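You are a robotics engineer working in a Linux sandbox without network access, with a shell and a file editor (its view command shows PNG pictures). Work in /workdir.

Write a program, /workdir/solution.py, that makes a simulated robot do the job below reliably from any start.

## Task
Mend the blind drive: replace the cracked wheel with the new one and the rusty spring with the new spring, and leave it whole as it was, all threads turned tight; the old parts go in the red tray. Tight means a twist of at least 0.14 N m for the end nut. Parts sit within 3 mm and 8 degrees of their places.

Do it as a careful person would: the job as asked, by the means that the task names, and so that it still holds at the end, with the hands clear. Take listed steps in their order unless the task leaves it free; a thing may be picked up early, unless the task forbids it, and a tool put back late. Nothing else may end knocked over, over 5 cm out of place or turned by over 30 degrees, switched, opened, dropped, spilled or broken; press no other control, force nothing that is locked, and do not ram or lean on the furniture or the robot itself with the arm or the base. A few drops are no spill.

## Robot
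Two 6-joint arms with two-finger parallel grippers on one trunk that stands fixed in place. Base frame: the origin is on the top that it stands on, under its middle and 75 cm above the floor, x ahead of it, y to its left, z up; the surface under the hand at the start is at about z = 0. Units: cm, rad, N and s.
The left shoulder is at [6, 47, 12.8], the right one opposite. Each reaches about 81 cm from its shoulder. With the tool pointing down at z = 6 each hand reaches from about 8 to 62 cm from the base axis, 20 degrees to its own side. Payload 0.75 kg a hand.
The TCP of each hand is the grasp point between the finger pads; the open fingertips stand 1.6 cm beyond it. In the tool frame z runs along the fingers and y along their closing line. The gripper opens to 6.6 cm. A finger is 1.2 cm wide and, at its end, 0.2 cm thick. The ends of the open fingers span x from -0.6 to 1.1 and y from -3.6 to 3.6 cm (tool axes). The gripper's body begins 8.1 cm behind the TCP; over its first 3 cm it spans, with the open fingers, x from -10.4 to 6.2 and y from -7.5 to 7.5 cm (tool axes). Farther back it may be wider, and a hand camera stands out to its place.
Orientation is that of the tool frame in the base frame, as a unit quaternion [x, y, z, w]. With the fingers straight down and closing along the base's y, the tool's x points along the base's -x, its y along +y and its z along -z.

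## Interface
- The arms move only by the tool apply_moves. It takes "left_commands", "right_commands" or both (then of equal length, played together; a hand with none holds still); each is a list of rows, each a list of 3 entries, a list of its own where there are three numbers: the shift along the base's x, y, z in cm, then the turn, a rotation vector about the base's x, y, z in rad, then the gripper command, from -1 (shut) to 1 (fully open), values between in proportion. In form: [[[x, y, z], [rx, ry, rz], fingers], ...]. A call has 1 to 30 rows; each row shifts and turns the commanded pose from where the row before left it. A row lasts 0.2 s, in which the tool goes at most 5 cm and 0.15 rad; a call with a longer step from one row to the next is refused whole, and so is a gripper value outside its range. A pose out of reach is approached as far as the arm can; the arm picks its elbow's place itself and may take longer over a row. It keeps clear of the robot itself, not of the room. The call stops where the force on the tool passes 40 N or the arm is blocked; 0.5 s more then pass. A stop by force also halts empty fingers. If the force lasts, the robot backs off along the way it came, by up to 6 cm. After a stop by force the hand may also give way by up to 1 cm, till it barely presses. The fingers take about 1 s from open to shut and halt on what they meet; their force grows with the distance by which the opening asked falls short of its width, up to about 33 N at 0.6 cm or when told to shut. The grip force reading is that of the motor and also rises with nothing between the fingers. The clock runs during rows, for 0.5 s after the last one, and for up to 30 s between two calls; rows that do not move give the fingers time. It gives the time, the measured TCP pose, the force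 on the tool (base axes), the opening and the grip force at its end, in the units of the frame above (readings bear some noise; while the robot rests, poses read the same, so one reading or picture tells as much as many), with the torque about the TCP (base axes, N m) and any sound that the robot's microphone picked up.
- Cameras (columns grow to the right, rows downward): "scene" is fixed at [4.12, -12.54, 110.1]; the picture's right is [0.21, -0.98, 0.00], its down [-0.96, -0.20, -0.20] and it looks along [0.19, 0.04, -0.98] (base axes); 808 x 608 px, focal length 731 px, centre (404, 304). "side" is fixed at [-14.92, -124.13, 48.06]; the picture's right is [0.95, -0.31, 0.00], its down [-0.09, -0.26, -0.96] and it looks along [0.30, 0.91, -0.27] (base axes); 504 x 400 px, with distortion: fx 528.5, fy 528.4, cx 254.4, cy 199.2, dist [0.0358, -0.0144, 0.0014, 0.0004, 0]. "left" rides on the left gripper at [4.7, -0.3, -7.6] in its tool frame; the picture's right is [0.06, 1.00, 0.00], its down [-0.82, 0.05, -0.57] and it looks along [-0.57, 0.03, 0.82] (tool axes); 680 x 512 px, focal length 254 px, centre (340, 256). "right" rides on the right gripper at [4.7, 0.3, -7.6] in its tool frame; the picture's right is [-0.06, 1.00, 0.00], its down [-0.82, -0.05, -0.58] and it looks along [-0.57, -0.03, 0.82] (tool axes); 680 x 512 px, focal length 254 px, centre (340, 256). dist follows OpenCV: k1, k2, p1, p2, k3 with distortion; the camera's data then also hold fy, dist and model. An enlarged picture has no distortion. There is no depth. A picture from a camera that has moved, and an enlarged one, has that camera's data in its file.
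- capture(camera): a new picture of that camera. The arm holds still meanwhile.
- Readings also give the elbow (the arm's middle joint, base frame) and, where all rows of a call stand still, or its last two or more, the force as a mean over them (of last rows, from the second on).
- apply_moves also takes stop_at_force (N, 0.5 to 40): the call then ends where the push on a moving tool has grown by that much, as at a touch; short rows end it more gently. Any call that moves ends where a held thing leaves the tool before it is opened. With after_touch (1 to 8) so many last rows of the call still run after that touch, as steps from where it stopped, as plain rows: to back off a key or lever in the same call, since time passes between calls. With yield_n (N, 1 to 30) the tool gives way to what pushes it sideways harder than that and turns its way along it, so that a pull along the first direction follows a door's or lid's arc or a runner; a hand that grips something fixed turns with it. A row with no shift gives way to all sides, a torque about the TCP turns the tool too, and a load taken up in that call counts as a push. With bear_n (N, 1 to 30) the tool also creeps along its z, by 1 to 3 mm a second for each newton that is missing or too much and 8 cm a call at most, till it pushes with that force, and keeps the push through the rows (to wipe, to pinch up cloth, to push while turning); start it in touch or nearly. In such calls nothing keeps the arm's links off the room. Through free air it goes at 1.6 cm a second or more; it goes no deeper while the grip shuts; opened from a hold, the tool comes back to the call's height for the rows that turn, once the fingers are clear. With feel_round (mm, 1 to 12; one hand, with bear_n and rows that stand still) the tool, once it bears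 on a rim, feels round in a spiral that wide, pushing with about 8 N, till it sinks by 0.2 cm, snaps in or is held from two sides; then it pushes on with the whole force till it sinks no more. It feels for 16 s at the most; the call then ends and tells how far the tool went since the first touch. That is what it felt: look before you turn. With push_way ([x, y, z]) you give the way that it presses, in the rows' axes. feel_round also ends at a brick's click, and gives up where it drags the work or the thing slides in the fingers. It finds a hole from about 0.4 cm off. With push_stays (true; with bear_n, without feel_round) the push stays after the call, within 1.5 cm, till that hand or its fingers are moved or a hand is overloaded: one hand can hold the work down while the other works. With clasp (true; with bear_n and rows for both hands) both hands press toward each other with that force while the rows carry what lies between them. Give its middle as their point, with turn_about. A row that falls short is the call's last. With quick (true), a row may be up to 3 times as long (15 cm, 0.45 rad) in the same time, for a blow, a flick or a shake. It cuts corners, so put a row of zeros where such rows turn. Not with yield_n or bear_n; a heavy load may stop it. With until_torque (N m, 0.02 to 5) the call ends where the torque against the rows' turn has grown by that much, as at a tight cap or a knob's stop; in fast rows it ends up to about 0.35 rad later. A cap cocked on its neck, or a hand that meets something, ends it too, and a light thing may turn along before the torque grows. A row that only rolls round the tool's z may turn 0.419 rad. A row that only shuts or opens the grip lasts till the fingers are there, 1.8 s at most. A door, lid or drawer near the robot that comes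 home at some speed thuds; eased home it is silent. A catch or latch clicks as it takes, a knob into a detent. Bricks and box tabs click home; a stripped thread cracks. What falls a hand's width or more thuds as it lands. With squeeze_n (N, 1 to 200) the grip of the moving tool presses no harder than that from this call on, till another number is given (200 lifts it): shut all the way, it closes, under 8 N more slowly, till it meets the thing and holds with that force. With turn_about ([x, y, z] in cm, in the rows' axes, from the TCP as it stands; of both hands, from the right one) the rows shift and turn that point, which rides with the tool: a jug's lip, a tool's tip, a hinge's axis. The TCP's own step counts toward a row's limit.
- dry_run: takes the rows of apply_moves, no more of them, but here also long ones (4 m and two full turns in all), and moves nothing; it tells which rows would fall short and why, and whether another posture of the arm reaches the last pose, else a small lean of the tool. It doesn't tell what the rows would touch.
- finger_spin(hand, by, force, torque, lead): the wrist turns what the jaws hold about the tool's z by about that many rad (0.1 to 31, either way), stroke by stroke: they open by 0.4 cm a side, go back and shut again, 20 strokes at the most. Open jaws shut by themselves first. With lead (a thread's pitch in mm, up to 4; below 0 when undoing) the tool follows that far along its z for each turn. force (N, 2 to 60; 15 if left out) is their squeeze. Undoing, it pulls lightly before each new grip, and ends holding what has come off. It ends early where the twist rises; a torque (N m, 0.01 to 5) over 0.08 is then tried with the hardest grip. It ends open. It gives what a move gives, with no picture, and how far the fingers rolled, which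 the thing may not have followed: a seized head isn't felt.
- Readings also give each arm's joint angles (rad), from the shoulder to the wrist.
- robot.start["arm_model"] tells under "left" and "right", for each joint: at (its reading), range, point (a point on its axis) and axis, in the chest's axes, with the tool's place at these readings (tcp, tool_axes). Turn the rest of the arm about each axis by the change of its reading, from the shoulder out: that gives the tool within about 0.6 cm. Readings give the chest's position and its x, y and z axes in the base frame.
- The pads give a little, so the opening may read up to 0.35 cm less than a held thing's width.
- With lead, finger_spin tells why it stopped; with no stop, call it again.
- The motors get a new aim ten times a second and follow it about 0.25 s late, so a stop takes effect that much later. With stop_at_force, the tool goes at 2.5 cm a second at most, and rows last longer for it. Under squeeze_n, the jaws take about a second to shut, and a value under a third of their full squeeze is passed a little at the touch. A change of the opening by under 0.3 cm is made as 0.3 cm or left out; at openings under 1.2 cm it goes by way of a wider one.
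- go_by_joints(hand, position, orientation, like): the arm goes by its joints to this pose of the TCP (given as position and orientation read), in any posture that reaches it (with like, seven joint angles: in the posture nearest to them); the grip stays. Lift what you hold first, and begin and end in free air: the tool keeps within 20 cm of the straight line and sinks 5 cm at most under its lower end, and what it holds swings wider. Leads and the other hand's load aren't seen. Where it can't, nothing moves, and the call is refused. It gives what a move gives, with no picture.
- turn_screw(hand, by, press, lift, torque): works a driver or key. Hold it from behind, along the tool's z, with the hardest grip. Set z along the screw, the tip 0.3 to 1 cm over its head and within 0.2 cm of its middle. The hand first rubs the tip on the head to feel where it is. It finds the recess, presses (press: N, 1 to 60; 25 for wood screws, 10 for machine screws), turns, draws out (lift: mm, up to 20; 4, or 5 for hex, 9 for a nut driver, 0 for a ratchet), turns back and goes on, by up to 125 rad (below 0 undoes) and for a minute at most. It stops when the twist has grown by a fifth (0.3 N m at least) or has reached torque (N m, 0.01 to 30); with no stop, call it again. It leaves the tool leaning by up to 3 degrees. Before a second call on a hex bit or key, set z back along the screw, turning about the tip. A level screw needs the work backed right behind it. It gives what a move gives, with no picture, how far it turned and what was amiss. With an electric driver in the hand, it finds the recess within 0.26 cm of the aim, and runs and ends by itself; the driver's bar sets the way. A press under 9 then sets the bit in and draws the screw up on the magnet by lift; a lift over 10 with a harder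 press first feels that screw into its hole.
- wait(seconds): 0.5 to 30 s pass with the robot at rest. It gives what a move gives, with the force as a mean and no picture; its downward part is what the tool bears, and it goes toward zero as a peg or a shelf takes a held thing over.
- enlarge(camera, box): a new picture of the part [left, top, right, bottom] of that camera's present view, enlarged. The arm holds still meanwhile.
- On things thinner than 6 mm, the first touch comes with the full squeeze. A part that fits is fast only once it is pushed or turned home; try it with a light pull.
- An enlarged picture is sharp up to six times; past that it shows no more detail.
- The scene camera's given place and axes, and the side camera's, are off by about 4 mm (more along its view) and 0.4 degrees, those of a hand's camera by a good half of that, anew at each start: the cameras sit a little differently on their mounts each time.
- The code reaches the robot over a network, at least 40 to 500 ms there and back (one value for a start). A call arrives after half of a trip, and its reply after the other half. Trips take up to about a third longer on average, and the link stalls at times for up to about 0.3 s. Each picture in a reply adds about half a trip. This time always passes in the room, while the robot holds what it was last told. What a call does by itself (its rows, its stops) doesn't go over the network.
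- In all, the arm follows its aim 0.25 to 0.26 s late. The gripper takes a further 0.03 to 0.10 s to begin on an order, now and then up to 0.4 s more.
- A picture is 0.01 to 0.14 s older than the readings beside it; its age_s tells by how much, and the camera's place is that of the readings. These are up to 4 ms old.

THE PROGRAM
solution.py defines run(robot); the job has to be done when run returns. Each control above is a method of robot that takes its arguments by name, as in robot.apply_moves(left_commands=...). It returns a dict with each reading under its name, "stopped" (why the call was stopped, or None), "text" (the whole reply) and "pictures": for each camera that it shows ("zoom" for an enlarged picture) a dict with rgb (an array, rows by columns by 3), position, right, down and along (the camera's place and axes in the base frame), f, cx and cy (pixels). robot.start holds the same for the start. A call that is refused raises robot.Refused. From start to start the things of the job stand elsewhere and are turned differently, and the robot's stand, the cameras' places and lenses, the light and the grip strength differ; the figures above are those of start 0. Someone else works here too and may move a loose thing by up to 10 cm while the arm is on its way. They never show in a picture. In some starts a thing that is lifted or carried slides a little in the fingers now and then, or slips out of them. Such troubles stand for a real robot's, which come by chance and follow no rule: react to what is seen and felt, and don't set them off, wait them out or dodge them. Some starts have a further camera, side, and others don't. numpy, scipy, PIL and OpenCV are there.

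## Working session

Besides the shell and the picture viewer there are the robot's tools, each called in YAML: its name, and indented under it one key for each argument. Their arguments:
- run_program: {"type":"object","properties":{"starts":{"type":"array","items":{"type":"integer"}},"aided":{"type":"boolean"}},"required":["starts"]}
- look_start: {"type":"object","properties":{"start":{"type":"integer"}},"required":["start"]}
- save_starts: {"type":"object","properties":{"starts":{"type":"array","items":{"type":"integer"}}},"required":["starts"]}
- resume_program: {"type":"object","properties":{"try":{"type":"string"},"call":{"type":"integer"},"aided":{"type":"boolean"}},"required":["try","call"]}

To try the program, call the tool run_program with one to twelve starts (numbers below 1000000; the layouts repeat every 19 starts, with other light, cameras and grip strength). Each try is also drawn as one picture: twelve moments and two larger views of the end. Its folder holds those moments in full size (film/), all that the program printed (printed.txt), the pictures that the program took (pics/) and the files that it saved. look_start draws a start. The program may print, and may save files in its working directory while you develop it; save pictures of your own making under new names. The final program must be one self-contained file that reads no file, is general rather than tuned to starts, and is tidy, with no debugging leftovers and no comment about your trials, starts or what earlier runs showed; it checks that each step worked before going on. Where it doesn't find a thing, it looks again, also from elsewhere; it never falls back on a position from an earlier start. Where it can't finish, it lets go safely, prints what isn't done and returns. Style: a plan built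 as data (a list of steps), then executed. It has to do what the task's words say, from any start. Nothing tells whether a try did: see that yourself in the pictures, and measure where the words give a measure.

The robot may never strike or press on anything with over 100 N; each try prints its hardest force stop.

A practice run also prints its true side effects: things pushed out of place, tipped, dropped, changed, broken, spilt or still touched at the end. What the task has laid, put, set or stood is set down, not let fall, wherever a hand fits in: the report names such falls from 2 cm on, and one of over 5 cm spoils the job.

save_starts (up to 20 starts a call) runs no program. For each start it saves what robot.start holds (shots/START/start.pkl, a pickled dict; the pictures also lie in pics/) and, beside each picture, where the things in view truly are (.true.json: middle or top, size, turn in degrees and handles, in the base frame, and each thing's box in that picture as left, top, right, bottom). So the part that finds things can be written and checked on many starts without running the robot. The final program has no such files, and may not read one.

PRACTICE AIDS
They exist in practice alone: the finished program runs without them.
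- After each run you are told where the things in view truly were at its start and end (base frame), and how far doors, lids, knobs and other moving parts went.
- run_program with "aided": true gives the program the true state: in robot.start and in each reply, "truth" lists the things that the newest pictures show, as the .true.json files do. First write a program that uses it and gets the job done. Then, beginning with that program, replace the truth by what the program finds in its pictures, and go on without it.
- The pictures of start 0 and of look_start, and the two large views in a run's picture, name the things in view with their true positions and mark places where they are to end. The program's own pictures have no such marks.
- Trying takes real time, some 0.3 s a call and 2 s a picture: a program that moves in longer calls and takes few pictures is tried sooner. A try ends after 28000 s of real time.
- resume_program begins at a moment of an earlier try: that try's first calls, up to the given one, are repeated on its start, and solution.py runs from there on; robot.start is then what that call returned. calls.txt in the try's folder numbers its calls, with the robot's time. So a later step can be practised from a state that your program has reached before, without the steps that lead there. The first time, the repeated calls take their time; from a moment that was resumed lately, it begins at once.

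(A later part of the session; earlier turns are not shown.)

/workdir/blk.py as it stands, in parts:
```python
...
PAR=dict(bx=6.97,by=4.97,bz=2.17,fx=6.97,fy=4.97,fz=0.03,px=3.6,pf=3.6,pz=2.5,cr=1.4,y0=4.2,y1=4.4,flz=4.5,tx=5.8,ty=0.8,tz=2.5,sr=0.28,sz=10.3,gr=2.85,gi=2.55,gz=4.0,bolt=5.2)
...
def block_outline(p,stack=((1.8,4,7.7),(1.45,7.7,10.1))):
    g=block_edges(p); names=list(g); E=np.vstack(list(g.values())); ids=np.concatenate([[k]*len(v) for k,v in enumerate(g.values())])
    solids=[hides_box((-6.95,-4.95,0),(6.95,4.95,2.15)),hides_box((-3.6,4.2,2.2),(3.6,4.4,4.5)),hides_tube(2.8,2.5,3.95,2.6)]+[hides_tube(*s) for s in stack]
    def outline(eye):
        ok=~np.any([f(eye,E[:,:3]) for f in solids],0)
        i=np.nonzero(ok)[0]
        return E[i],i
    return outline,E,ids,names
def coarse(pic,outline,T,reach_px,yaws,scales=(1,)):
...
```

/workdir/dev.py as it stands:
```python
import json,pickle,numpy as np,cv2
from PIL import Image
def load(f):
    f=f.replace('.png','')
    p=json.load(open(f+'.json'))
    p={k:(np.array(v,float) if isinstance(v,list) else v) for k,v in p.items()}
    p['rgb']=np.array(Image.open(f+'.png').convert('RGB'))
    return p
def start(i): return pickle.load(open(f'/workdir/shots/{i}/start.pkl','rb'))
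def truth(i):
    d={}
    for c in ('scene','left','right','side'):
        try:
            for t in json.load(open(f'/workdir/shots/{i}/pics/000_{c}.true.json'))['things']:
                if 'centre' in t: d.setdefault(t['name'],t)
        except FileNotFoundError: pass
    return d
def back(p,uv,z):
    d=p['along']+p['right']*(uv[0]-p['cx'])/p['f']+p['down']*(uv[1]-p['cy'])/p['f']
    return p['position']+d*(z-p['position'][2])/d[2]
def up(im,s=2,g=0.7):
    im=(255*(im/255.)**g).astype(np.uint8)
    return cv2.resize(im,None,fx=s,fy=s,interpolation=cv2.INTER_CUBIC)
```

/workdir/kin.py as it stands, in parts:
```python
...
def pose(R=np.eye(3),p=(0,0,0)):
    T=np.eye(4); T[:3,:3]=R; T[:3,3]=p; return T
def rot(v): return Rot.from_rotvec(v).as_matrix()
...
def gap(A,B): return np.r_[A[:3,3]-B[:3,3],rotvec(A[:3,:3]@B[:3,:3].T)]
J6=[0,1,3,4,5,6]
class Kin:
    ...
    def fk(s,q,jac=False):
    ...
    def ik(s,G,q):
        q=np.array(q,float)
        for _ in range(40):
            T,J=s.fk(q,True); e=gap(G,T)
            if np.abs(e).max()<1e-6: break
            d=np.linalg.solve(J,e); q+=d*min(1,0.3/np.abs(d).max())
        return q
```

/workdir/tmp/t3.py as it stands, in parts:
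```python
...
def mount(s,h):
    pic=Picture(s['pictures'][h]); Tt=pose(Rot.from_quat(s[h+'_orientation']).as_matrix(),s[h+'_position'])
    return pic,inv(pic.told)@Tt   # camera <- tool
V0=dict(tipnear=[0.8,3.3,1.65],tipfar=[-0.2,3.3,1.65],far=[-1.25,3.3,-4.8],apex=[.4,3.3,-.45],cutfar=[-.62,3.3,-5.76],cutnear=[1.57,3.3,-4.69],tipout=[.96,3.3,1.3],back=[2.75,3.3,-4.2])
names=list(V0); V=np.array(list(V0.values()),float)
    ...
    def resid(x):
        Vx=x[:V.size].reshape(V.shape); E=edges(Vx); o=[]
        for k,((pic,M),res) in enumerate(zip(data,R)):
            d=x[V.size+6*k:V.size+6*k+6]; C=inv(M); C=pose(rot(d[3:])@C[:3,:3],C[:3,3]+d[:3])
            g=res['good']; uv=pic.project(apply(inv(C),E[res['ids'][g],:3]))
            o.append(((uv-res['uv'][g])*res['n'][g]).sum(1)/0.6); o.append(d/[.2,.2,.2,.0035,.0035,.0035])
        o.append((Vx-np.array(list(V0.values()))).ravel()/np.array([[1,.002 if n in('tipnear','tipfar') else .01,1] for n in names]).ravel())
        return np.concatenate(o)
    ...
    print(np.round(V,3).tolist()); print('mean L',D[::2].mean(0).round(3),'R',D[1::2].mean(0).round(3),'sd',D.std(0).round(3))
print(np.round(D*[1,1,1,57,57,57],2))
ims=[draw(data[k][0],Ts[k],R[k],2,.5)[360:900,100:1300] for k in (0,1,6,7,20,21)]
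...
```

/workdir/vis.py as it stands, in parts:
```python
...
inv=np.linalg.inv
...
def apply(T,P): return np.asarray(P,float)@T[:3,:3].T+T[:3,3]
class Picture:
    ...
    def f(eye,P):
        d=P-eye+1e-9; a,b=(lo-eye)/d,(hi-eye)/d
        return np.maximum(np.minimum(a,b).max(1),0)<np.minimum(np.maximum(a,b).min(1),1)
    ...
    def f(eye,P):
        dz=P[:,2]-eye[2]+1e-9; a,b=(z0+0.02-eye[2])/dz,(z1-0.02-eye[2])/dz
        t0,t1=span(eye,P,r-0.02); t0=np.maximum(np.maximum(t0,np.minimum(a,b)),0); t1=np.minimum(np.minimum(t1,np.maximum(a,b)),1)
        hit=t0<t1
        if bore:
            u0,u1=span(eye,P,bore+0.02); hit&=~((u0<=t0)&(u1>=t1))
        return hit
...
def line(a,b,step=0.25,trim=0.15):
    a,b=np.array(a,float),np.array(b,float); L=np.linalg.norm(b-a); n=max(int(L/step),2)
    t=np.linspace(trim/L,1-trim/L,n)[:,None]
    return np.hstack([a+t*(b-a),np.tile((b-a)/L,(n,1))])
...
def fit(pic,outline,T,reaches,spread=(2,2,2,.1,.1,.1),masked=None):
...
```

View /workdir/tmp/a.png

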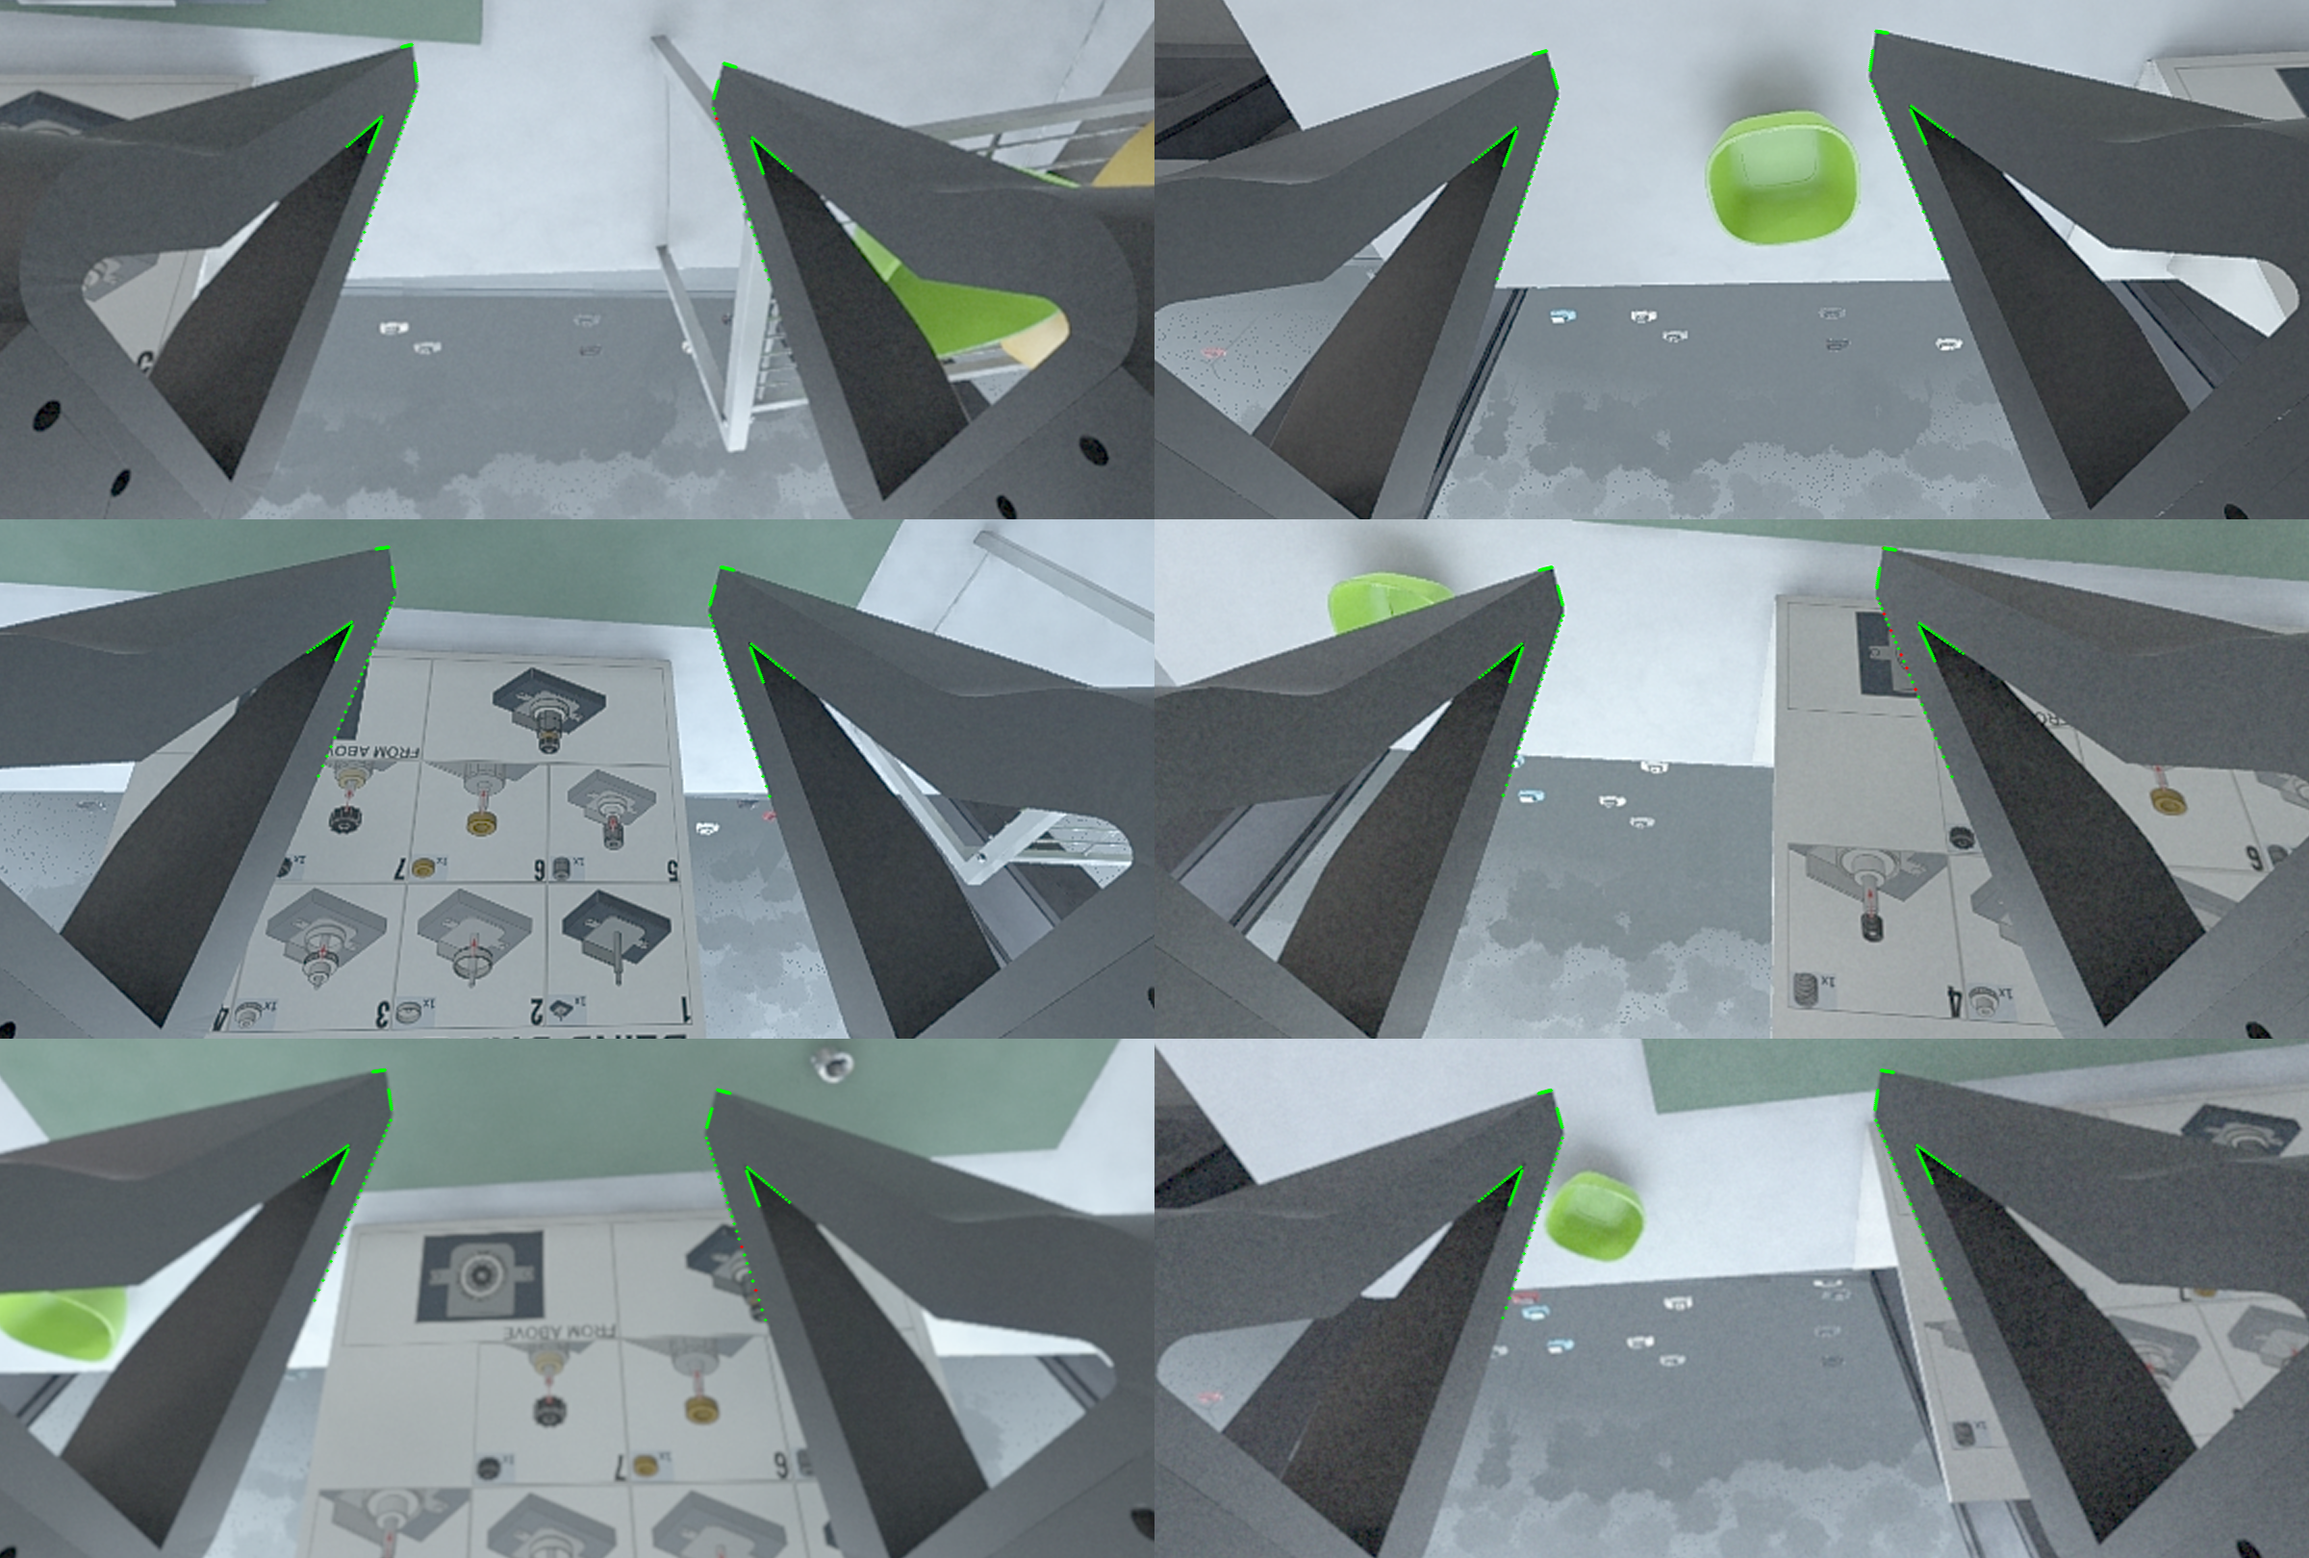

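```bash
cd /workdir; python3 - <<'E'
s=open('tmp/t3.py').read()
s=s.replace("o.append((Vx-np.array(list(V0.values()))).ravel()/np.array([[1,.002 if n in('tipnear','tipfar') else .01,1] for n in names]).ravel())",
"o.append((Vx-np.array(list(V0.values()))).ravel()/np.array([[1 if n!='tipnear' else .001,.001 if n in('tipnear','tipfar') else .004,1 if n in ('tipnear','tipfar','apex') else .001] for n in names]).ravel())")
s=s.replace("tipnear=[0.8,3.3,1.65]","tipnear=[0.83,3.3,1.61]").replace("print(np.round(D*[1,1,1,57,57,57],2))","print(np.round([r['rms'] for r in R],2)); print(np.round(D[:2]*[1,1,1,57,57,57],2)); print(R[0]['sd'])")
open('tmp/t3.py','w').write(s)
E
python3 tmp/t3.py
```

```text
[0.84 0.97 0.94 0.93 0.89 0.97 0.94 0.95 0.8  0.91 0.87 0.84 0.9  0.93
 0.89 0.87 0.92 0.89 0.87 0.86 0.95 0.97 0.79 0.86 0.93 0.88 0.9  0.96
 0.98 0.96 0.84 0.96 0.97 0.9  0.9  0.88 0.89 0.84]
[[0.83, 3.3, 1.615], [-0.115, 3.299, 1.636], [-1.191, 3.289, -4.8], [0.466, 3.303, -0.528], [-0.557, 3.311, -5.76], [1.608, 3.293, -4.69], [1.007, 3.305, 1.3], [2.771, 3.311, -4.2]]
mean L [ 0.003  0.01   0.084  0.006  0.001 -0.002] R [-0.004 -0.076 -0.075 -0.004 -0.001  0.003] sd [0.147 0.122 0.247 0.006 0.004 0.004]
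[0.87 0.98 0.98 0.98 0.95 0.99 0.97 0.97 0.94 0.94 0.9  0.89 0.98 0.97
 0.91 0.95 0.93 0.95 0.94 0.95 0.98 0.99 0.82 0.94 0.96 0.95 0.94 0.98
 0.96 0.99 0.86 0.99 0.99 0.96 0.98 0.95 0.97 0.9 ]
[[0.83, 3.3, 1.625], [-0.114, 3.299, 1.627], [-1.188, 3.288, -4.8], [0.469, 3.301, -0.541], [-0.556, 3.313, -5.76], [1.605, 3.29, -4.69], [1.008, 3.306, 1.3], [2.761, 3.312, -4.2]]
mean L [ 0.006  0.013  0.08   0.006  0.    -0.001] R [-0.005 -0.077 -0.088 -0.004 -0.     0.003] sd [0.144 0.117 0.255 0.006 0.005 0.003]
[0.9  0.98 0.99 0.96 0.95 0.98 0.98 0.97 0.95 0.96 0.92 0.88 0.98 0.96
 0.9  0.98 0.93 0.97 0.95 0.96 0.97 0.99 0.83 0.96 0.97 0.95 0.93 0.98
 0.95 0.98 0.86 0.98 0.99 0.97 0.96 0.95 0.98 0.92]
[[0.83, 3.3, 1.621], [-0.114, 3.299, 1.623], [-1.188, 3.288, -4.8], [0.469, 3.3, -0.547], [-0.555, 3.313, -5.76], [1.601, 3.291, -4.69], [1.008, 3.306, 1.3], [2.753, 3.312, -4.2]]
mean L [ 0.006  0.015  0.076  0.006  0.    -0.001] R [-0.006 -0.076 -0.093 -0.004 -0.     0.003] sd [0.145 0.117 0.256 0.006 0.005 0.003]
[0.9  0.97 1.   0.96 0.95 0.98 0.98 0.96 0.95 0.96 0.93 0.91 0.98 0.96
 0.9  0.98 0.91 0.98 0.97 0.96 0.97 0.99 0.84 0.98 0.98 0.95 0.91 0.98
 0.94 0.97 0.86 0.98 0.99 0.98 0.96 0.96 0.98 0.94]
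[[0.83, 3.3, 1.62], [-0.114, 3.299, 1.622], [-1.188, 3.288, -4.8], [0.469, 3.3, -0.548], [-0.554, 3.313, -5.76], [1.601, 3.291, -4.69], [1.009, 3.306, 1.3], [2.75, 3.312, -4.2]]
mean L [ 0.006  0.014  0.075  0.006  0.    -0.001] R [-0.006 -0.076 -0.095 -0.004 -0.     0.003] sd [0.145 0.117 0.255 0.006 0.005 0.003]
[0.38 0.22 0.21 0.3  0.28 0.25 0.2  0.17 0.29 0.26 0.29 0.34 0.34 0.26
 0.41 0.25 0.35 0.26 0.29 0.3  0.22 0.2  0.36 0.3  0.25 0.29 0.36 0.18
 0.34 0.29 0.32 0.27 0.27 0.26 0.25 0.24 0.24 0.32]
[[ 0.38 -0.16 -0.41  0.56  0.48  0.14]
 [ 0.07  0.02 -0.16 -0.33  0.07  0.29]]
[0.01140605 0.00805076 0.02238599 0.00230868 0.00340359 0.00414689]
```

```bash
cd /workdir; python3 - <<'E'
s=open('tmp/t3.py').read()
s=s.replace(".001 if n in('tipnear','tipfar') else .004",".001 if n in('tipnear','tipfar') else 1 if n in ('tipout','back') else .004")
open('tmp/t3.py','w').write(s)
E
python3 tmp/t3.py | tail -9
cat > arm.py <<'E'
from blk import *
from kin import *
import pickle
DOWN=rot([0,np.pi,0])
def between(A,B,t):
    g=gap(B,A); return pose(rot(g[3:]*t)@A[:3,:3],A[:3,3]+g[:3]*t)
FV=dict(tipnear=[0.83,3.3,1.62],tipfar=[-0.114,3.3,1.62],far=[-1.188,3.29,-4.8],apex=[.469,3.3,-.548],cutfar=[-.554,3.31,-5.76],cutnear=[1.601,3.29,-4.69],tipout=[1.009,3.306,1.3],back=[2.75,3.312,-4.2])
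FE=np.vstack([line(np.multiply(FV[a],[1,sg,1]),np.multiply(FV[b],[1,sg,1]),st) for sg in (-1,1) for a,b,st in [('tipnear','tipfar',.08),('tipfar','far',.25),('apex','cutfar',.25),('apex','cutnear',.25),('tipout','back',.25)]])
LOG=[]
class Arm:
    def __init__(s,robot,side):
        s.robot,s.side=robot,side; st=robot.start
        s.kin=Kin(st,side); s.take(st); s.cmd=s.read.copy(); s.grip=1.0
        s.band=np.array([5.5,12,11,6,2.5,4])*1e-3; s.sag=np.zeros(6); s.qc=s.q.copy()
    def calibrate(s,d):
        pic=Picture(d); M=inv(pic.told)@s.read; out=lambda eye:(FE,np.arange(len(FE)))
        fits=[fit(pic,out,T,[8,5,3,2],spread=(.5,.5,.5,.005,.005,.005)) for _,T in coarse(pic,out,M,25,[0],(.95,1,1.05))]
        s.mount,res=max(fits,key=lambda f:f[1]['count']); s.told_mount=M
        print('mount',s.side,np.round(gap(inv(s.mount),inv(M)),3),res['support'])
    def take(s,r):
        h=s.side; s.last=r
        s.read=pose(Rot.from_quat(r[h+'_orientation']).as_matrix(),r[h+'_position'])
        s.q=s.kin.ik(s.read,np.array(r[h+'_joint angles'])[J6]); s.opening=r[h+'_opening']
    def send(s,poses,grip=None,**opt):
        s.grip=s.grip if grip is None else grip
        rows=[]
        for P in poses:
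            g=gap(P,s.cmd); n=int(max(np.linalg.norm(g[:3])/4.9,np.linalg.norm(g[3:])/0.148))+1
            rows+=[[(g[:3]/n).tolist(),(g[3:]/n).tolist(),float(s.grip)]]*n; s.cmd=P
        for k in range(0,len(rows),30):
            r=s.robot.apply_moves(**{s.side+'_commands':rows[k:k+30]},**opt); s.take(r)
            if r['stopped']: print('STOPPED',r['stopped']); break
        s.qc=s.kin.ik(s.cmd,s.q)
        return r
    def go(s,G,step=3.0,grip=None,least=0.001,**opt):
        g=gap(G,s.read); n=int(max(np.linalg.norm(g[:3])/step,np.linalg.norm(g[3:])/0.12))+1
        q=s.q.copy(); q0=q; u=np.clip(s.qc-s.q-s.sag,-s.band,s.band); poses=[]; run=np.zeros(6)
        for k in range(1,n+1):
            q1=s.kin.ik(between(s.read,G,k/n),q); d=q1-q; q=q1
            u=np.clip(u+d*np.where(abs(d)>least,1e3,1),-s.band,s.band)
            poses.append(s.kin.fk(q+s.sag+u))
        r=s.send(poses+poses[-1:],grip,**opt)
        lag=s.qc-s.q; slid=(abs(s.q-q0)>0.003)&(abs(u)>=s.band)&((s.q-q0)*u>0)
        s.sag=np.where(slid,lag-u,np.clip(s.sag,lag-s.band,lag+s.band))
        return r
    def settle(s,G,tol=0.05,n=4,log=False):
        for k in range(n):
            s.go(G); e=gap(s.read,G)
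            if log: print('  settle',k,np.round(e*[1,1,1,57,57,57],2),np.round((s.q-s.kin.ik(G,s.q))*1e3,1),np.round(s.sag*1e3,1))
            if np.linalg.norm(e[:3])<tol and np.linalg.norm(e[3:])<0.008: break
    def exercise(s):
        q=s.q.copy(); lags=[]
        for sg in (1,-1):
            s.send([s.kin.fk(q+sg*0.04*np.array([.6,1,-1,1,1,1]))]*2); lags.append(s.qc-s.q)
        s.band=np.abs(lags[0]-lags[1])/2; s.sag=(lags[0]+lags[1])/2
        print('band',np.round(s.band*1e3,1),'sag',np.round(s.sag*1e3,1))
    def look(s,box=None,tag=''):
        if box is None: d=s.robot.capture(camera=s.side)['pictures'][s.side]
        else: d=s.robot.enlarge(camera=s.side,box=[int(b) for b in box])['pictures']['zoom']
        LOG.append(dict(tag=tag,pic=d,side=s.side,read=s.read,q=s.q,cmd=s.cmd,opening=s.opening,mount=s.mount,told_mount=s.told_mount,box=box))
        pickle.dump(LOG[-1],open('v%03d.pkl'%len(LOG),'wb'))
        return Picture(d)
    def box(s,P,margin=8):
        uv=np.array([340,256])+254*P[:,:2]/P[:,2:]
        lo=np.maximum(uv.min(0)-margin,0); hi=np.minimum(uv.max(0)+margin,[680,512])
        return [lo[0],lo[1],hi[0],hi[1]]
def shrunk(pic,k):
    d=dict(rgb=cv2.resize(pic.rgb,None,fx=1/k,fy=1/k,interpolation=cv2.INTER_AREA),f=pic.f/k,cx=(pic.c[0]+.5)/k,cy=(pic.c[1]+.5)/k,right=pic.told[:3,0],down=pic.told[:3,1],along=pic.told[:3,2],position=pic.told[:3,3])
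    return Picture(d)
def lock(pic,out,T,cm=3):
    px=pic.f/np.linalg.norm(T[:3,3]); small=shrunk(pic,px/11) if px>14 else pic; p=small.f/np.linalg.norm(T[:3,3])
    fits=[fit(small,out,T1,[6,4,3,2]) for _,T1 in coarse(small,out,T,cm*p,np.radians([-6,-3,0,3,6]),(0.96,1,1.04))[:4]]
    T,res=max(fits,key=lambda f:f[1]['count'] if f[1] else 0)
    return fit(pic,out,T,[4,3,2])
CORNERS=np.array([[x,y,z] for x in (-7,7) for y in (-5,5) for z in (0,2.2)]+[[0,1.5,10.3],[0,-1.5,10.3]])
E
cat > build.py <<'E'
import sys,re
src=''.join(open(f).read()+'\n' for f in sys.argv[1:])
src=re.sub(r'^from (kin|vis|blk|arm|lib\w*) import .*\n','',src,flags=re.M)
open('/workdir/solution.py','w').write(src)
E
cat > ex1.py <<'E'
def run(robot):
    np.set_printoptions(suppress=True,linewidth=200)
    a=Arm(robot,'left'); a.calibrate(robot.start['pictures']['left'])
    B=pose(rot([0,0,np.radians(-89)]),[37.3,15.5,0.6]); out=block_outline(PAR)[0]
    err=[np.zeros(6)]
    def true(): return pose(rot(err[0][3:])@a.read[:3,:3],a.read[:3,3]+err[0][:3])
    def aim(G): return pose(rot(-err[0][3:])@G[:3,:3],G[:3,3]-err[0][:3])
    def see(tag,zoom=True):
        T=a.mount@inv(true())@B
        pic=a.look(a.box(apply(T,CORNERS),14) if zoom else None,tag)
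        T,res=lock(pic,out,T,1.5 if zoom else 3)
        if res and res['support']>0.55: err[0]=gap(B@inv(T)@a.mount,a.read)
        print(tag,np.round(a.read[:3,3],2),np.round(err[0]*[1,1,1,57.3,57.3,57.3],2),res and round(res['support'],2))
    def at(x,y,z,yaw=0,tilt=(0,0)): return pose(rot([tilt[0],tilt[1],0])@rot([0,0,yaw])@DOWN,[x,y,z])
    a.go(at(37.3,15.5,18)); a.exercise(); a.settle(at(37.3,15.5,18),log=True); see('first',False)
    G=aim(at(37.3,15.5,18)); q=a.kin.ik(G,a.q)
    for sg in ([1,1,1,1,1,1],[-1,-1,-1,-1,-1,-1],[1,-1,1,-1,1,-1],[-1,1,-1,1,-1,1]):
        a.go(a.kin.fk(q+0.03*np.array(sg))); a.settle(G,log=True); see('from %s'%sg)
    for p in [(37.3,15.5,24),(37.3,15.5,13.5),(37.3,15.5,15,1.2),(37.3,15.5,15,-1.2),(30,15.5,16),(42,15.5,17),(37.3,23,16),(37.3,8,16),(35,15.5,16,0,(0,-.25)),(37.3,13,16,0,(.25,0)),(26,15.5,14),(26,15.5,8)]:
        a.settle(aim(at(*p)),log=True); see(str(p))
    a.settle(aim(at(26.2,0,8,0)),log=True); a.look(None,'spring'); a.look([280,130,400,230],'spring')
    a.go(aim(at(20,10,12,0)))
    a.settle(aim(at(13.9,19,9,0)),log=True); a.look(None,'wheel'); a.look([260,110,420,240],'wheel')
    a.go(aim(at(26,15.5,18)))
    a.settle(aim(at(37.3,15.5,15)),log=True); see('back')
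    a.settle(aim(at(37.3,15.5,13.5)),log=True); see('back2')
    a.go(aim(at(37.3,15.5,11.1)),step=1); a.settle(aim(at(37.3,15.5,11.1)),log=True); see('at nut')
    r=a.send([a.cmd],grip=0.2); print(r['text']); see('narrow')
    r=robot.finger_spin(hand='left',by=-3.0,force=30,lead=-1.25); print(r['text']); a.take(r); see('spun')
E
python3 build.py kin.py vis.py blk.py arm.py ex1.py; python3 -c "import solution"
```

```text
 1.   0.99 0.98 0.99 1.   0.98 0.99 0.98 0.98 0.98]
[[0.83, 3.3, 1.628], [-0.116, 3.299, 1.632], [-1.204, 3.295, -4.8], [0.458, 3.308, -0.521], [-0.557, 3.312, -5.76], [1.599, 3.298, -4.69], [0.934, 3.598, 1.3], [2.356, 4.793, -4.2]]
mean L [0.006 0.038 0.086 0.006 0.    0.002] R [-0.006 -0.103 -0.086 -0.005 -0.    -0.001] sd [0.15  0.122 0.243 0.007 0.005 0.004]
[0.22 0.16 0.18 0.19 0.2  0.19 0.18 0.17 0.24 0.19 0.35 0.22 0.28 0.27
 0.35 0.18 0.2  0.19 0.21 0.21 0.23 0.21 0.26 0.24 0.2  0.31 0.21 0.19
 0.23 0.22 0.22 0.2  0.22 0.22 0.17 0.18 0.2  0.2 ]
[[ 0.37 -0.14 -0.39  0.59  0.61  0.29]
 [ 0.07 -0.02 -0.14 -0.4   0.08  0.02]]
[0.01053814 0.00670212 0.02041436 0.00216458 0.00291571 0.00249194]
```

run_program:
  starts: [0]

```text
start 0: the program ran to its end; ended at 197 s after 124 calls; force stops 0; side effects: none; picture: runs/004_start0/film.png
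truly, at the start (base frame, cm): blind bracket block middle [37.3, 15.5, 5.8], turned -89.0 degrees; chain guard middle [37.3, 15.5, 3.9], turned -89.0 degrees; new wheel middle [13.9, 19.0, 1.8], turned -159.0 degrees; new spring middle [26.2, -0.7, 1.5], turned 13.0 degrees; tube adapter middle [37.3, 15.5, 6.5], turned -89.0 degrees; brass collar middle [37.3, 15.5, 8.8], turned -89.0 degrees; end nut middle [37.3, 15.5, 10.0], turned -89.0 degrees; cracked wheel middle [37.3, 15.5, 4.7], turned -89.0 degrees; red tray top [19.6, -28.3, 1.0], turned -93.0 degrees; square bowl middle [48.3, 55.8, 17.1], turned -68.0 degrees; square bowl middle [54.0, -44.1, 2.2], turned -82.0 degrees; wire rack middle [52.0, 63.8, 8.6], turned -80.0 degrees; square bowl middle [45.4, 68.5, 17.2], turned -86.0 degrees; red tray middle [19.6, -28.3, 1.7], turned -93.0 degrees; square bowl middle [54.8, 69.9, 17.1], turned -71.0 degrees
truly, at the end (base frame, cm): blind bracket block middle [37.6, 15.3, 5.8], turned -89.0 degrees; chain guard middle [37.6, 15.3, 3.9], turned -89.0 degrees; new wheel middle [13.9, 19.0, 1.8], turned -159.0 degrees; new spring middle [26.2, -0.7, 1.5], turned 13.0 degrees; tube adapter middle [37.6, 15.3, 6.5], turned -89.0 degrees; brass collar middle [37.6, 15.3, 8.8], turned -89.0 degrees; end nut middle [37.6, 15.3, 10.0], turned 80.0 degrees; cracked wheel middle [37.6, 15.3, 4.7], turned -89.0 degrees; red tray top [19.6, -28.3, 1.0], turned -93.0 degrees; green work board middle [28.3, -0.8, 0.3], turned -93.0 degrees; square bowl middle [54.0, -44.1, 2.2], turned -82.0 degrees; blind drive leaflet middle [57.4, -1.2, 13.3], turned -89.0 degrees; red tray middle [19.6, -28.3, 1.7], turned -93.0 degrees; square bowl middle [48.3, 55.8, 17.1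], turned -68.0 degrees
2.8 -0.9  1.9 -7.6 -8.3  8.6] [-1.6 -5.2 -9.7 12.5  4.  -9.1]
back2 [37.   14.72 13.7 ] [ 0.41  0.71 -0.25  5.28 -1.   -1.46] 0.68
  settle 0 [-0.05  0.03 -0.08  0.12  0.14  0.02] [0.2 1.1 0.9 0.2 1.2 0.6] [-1.6 -7.5 -8.3  8.8  6.4 -7. ]
  settle 1 [ 0.   -0.   -0.06  0.01 -0.09  0.03] [ 0.6  0.   1.8 -1.2 -3.   1.2] [-1.6 -7.6 -8.3  8.8  9.4 -7. ]
  settle 2 [-0.17  0.1  -0.01  0.11  0.47 -0.22] [-1.  -1.   1.8  4.7  7.1 -5.7] [ -1.6  -7.6 -10.1   4.1   2.3  -1.3]
  settle 3 [ 0.09  0.03  0.06  0.01 -0.31  0.04] [-0.1 -1.5 -0.  -4.1 -2.4  1.6] [ -1.6  -6.1 -10.1   8.3   4.7  -2.9]
at nut [36.98 14.82 11.41] [ 0.38  0.7  -0.22  5.3  -1.19 -1.64] 0.73
time_s: 129.8
left_position: [37.06, 14.82, 11.42]
left_orientation: [-0.012, 0.999, -0.045, -0.005]
left_wrist_force: [-3.9, 4.0, -1.8]
left_mean force: [-3.41, 3.62, -0.59]
left_wrist_torque: [-0.06, -0.05, -0.03]
left_opening: 3.99
left_gripper_force: 0.2
left_joint angles: [0.771, 0.307, 0.0, 1.543, 0.075, 1.237, 0.773]
left_elbow: [16.61, 36.72, 39.61]
right_position: [39.44, -46.95, 20.27]
right_orientation: [-0.003, 1.0, 0.002, -0.01]
right_wrist_force: [-0.2, 0.3, -0.2]
right_mean force: [0.05, -0.17, 0.12]
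right_wrist_torque: [0.0, 0.04, 0.0]
right_opening: 6.6
right_gripper_force: 0.2
right_joint angles: [0.0, -0.065, 0.0, 1.733, 0.003, 1.494, -0.007]
right_elbow: [10.01, -46.98, 43.1]
left joints allow a turn about the tool's z of: [3.84, -2.269]
chest position: [0.0, -0.01, 12.8]
chest axes: [[1.0, 0.0, 0.0], [0.0, 1.0, 0.0], [0.0, 0.0, 1.0]]
narrow [37.06 14.82 11.42] [ 0.31  0.7  -0.19  5.48 -1.84 -1.58] 0.63
time_s: 197.1
left_position: [37.24, 14.38, 10.69]
left_orientation: [0.816, -0.576, 0.016, 0.04]
left_wrist_force: [2.3, -0.6, 0.9]
left_mean force: [1.37, -1.16, 0.24]
left_wrist_torque: [0.01, 0.03, -0.04]
left_opening: 6.57
left_gripper_force: 0.1
left_joint angles: [0.775, 0.335, 0.0, 1.525, 0.079, 1.236, 2.662]
left_elbow: [17.12, 36.21, 39.19]
right_position: [39.44, -46.95, 20.27]
right_orientation: [-0.003, 1.0, 0.002, -0.01]
right_wrist_force: [-0.3, 0.4, 0.9]
right_mean force: [-0.09, 0.17, -0.1]
right_wrist_torque: [0.03, -0.03, 0.01]
right_opening: 6.6
right_gripper_force: 0.0
right_joint angles: [-0.002, -0.065, 0.0, 1.733, 0.003, 1.494, -0.007]
right_elbow: [10.01, -46.98, 43.1]
chest position: [0.0, -0.01, 12.8]
chest axes: [[1.0, 0.0, 0.0], [0.0, 1.0, 0.0], [0.0, 0.0, 1.0]]
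fingers rolled: -2.967
strokes: 4
spun [37.24 14.38 10.69] [ 0.23  0.99 -0.23  5.51  0.32 -1.91] 0.72
```

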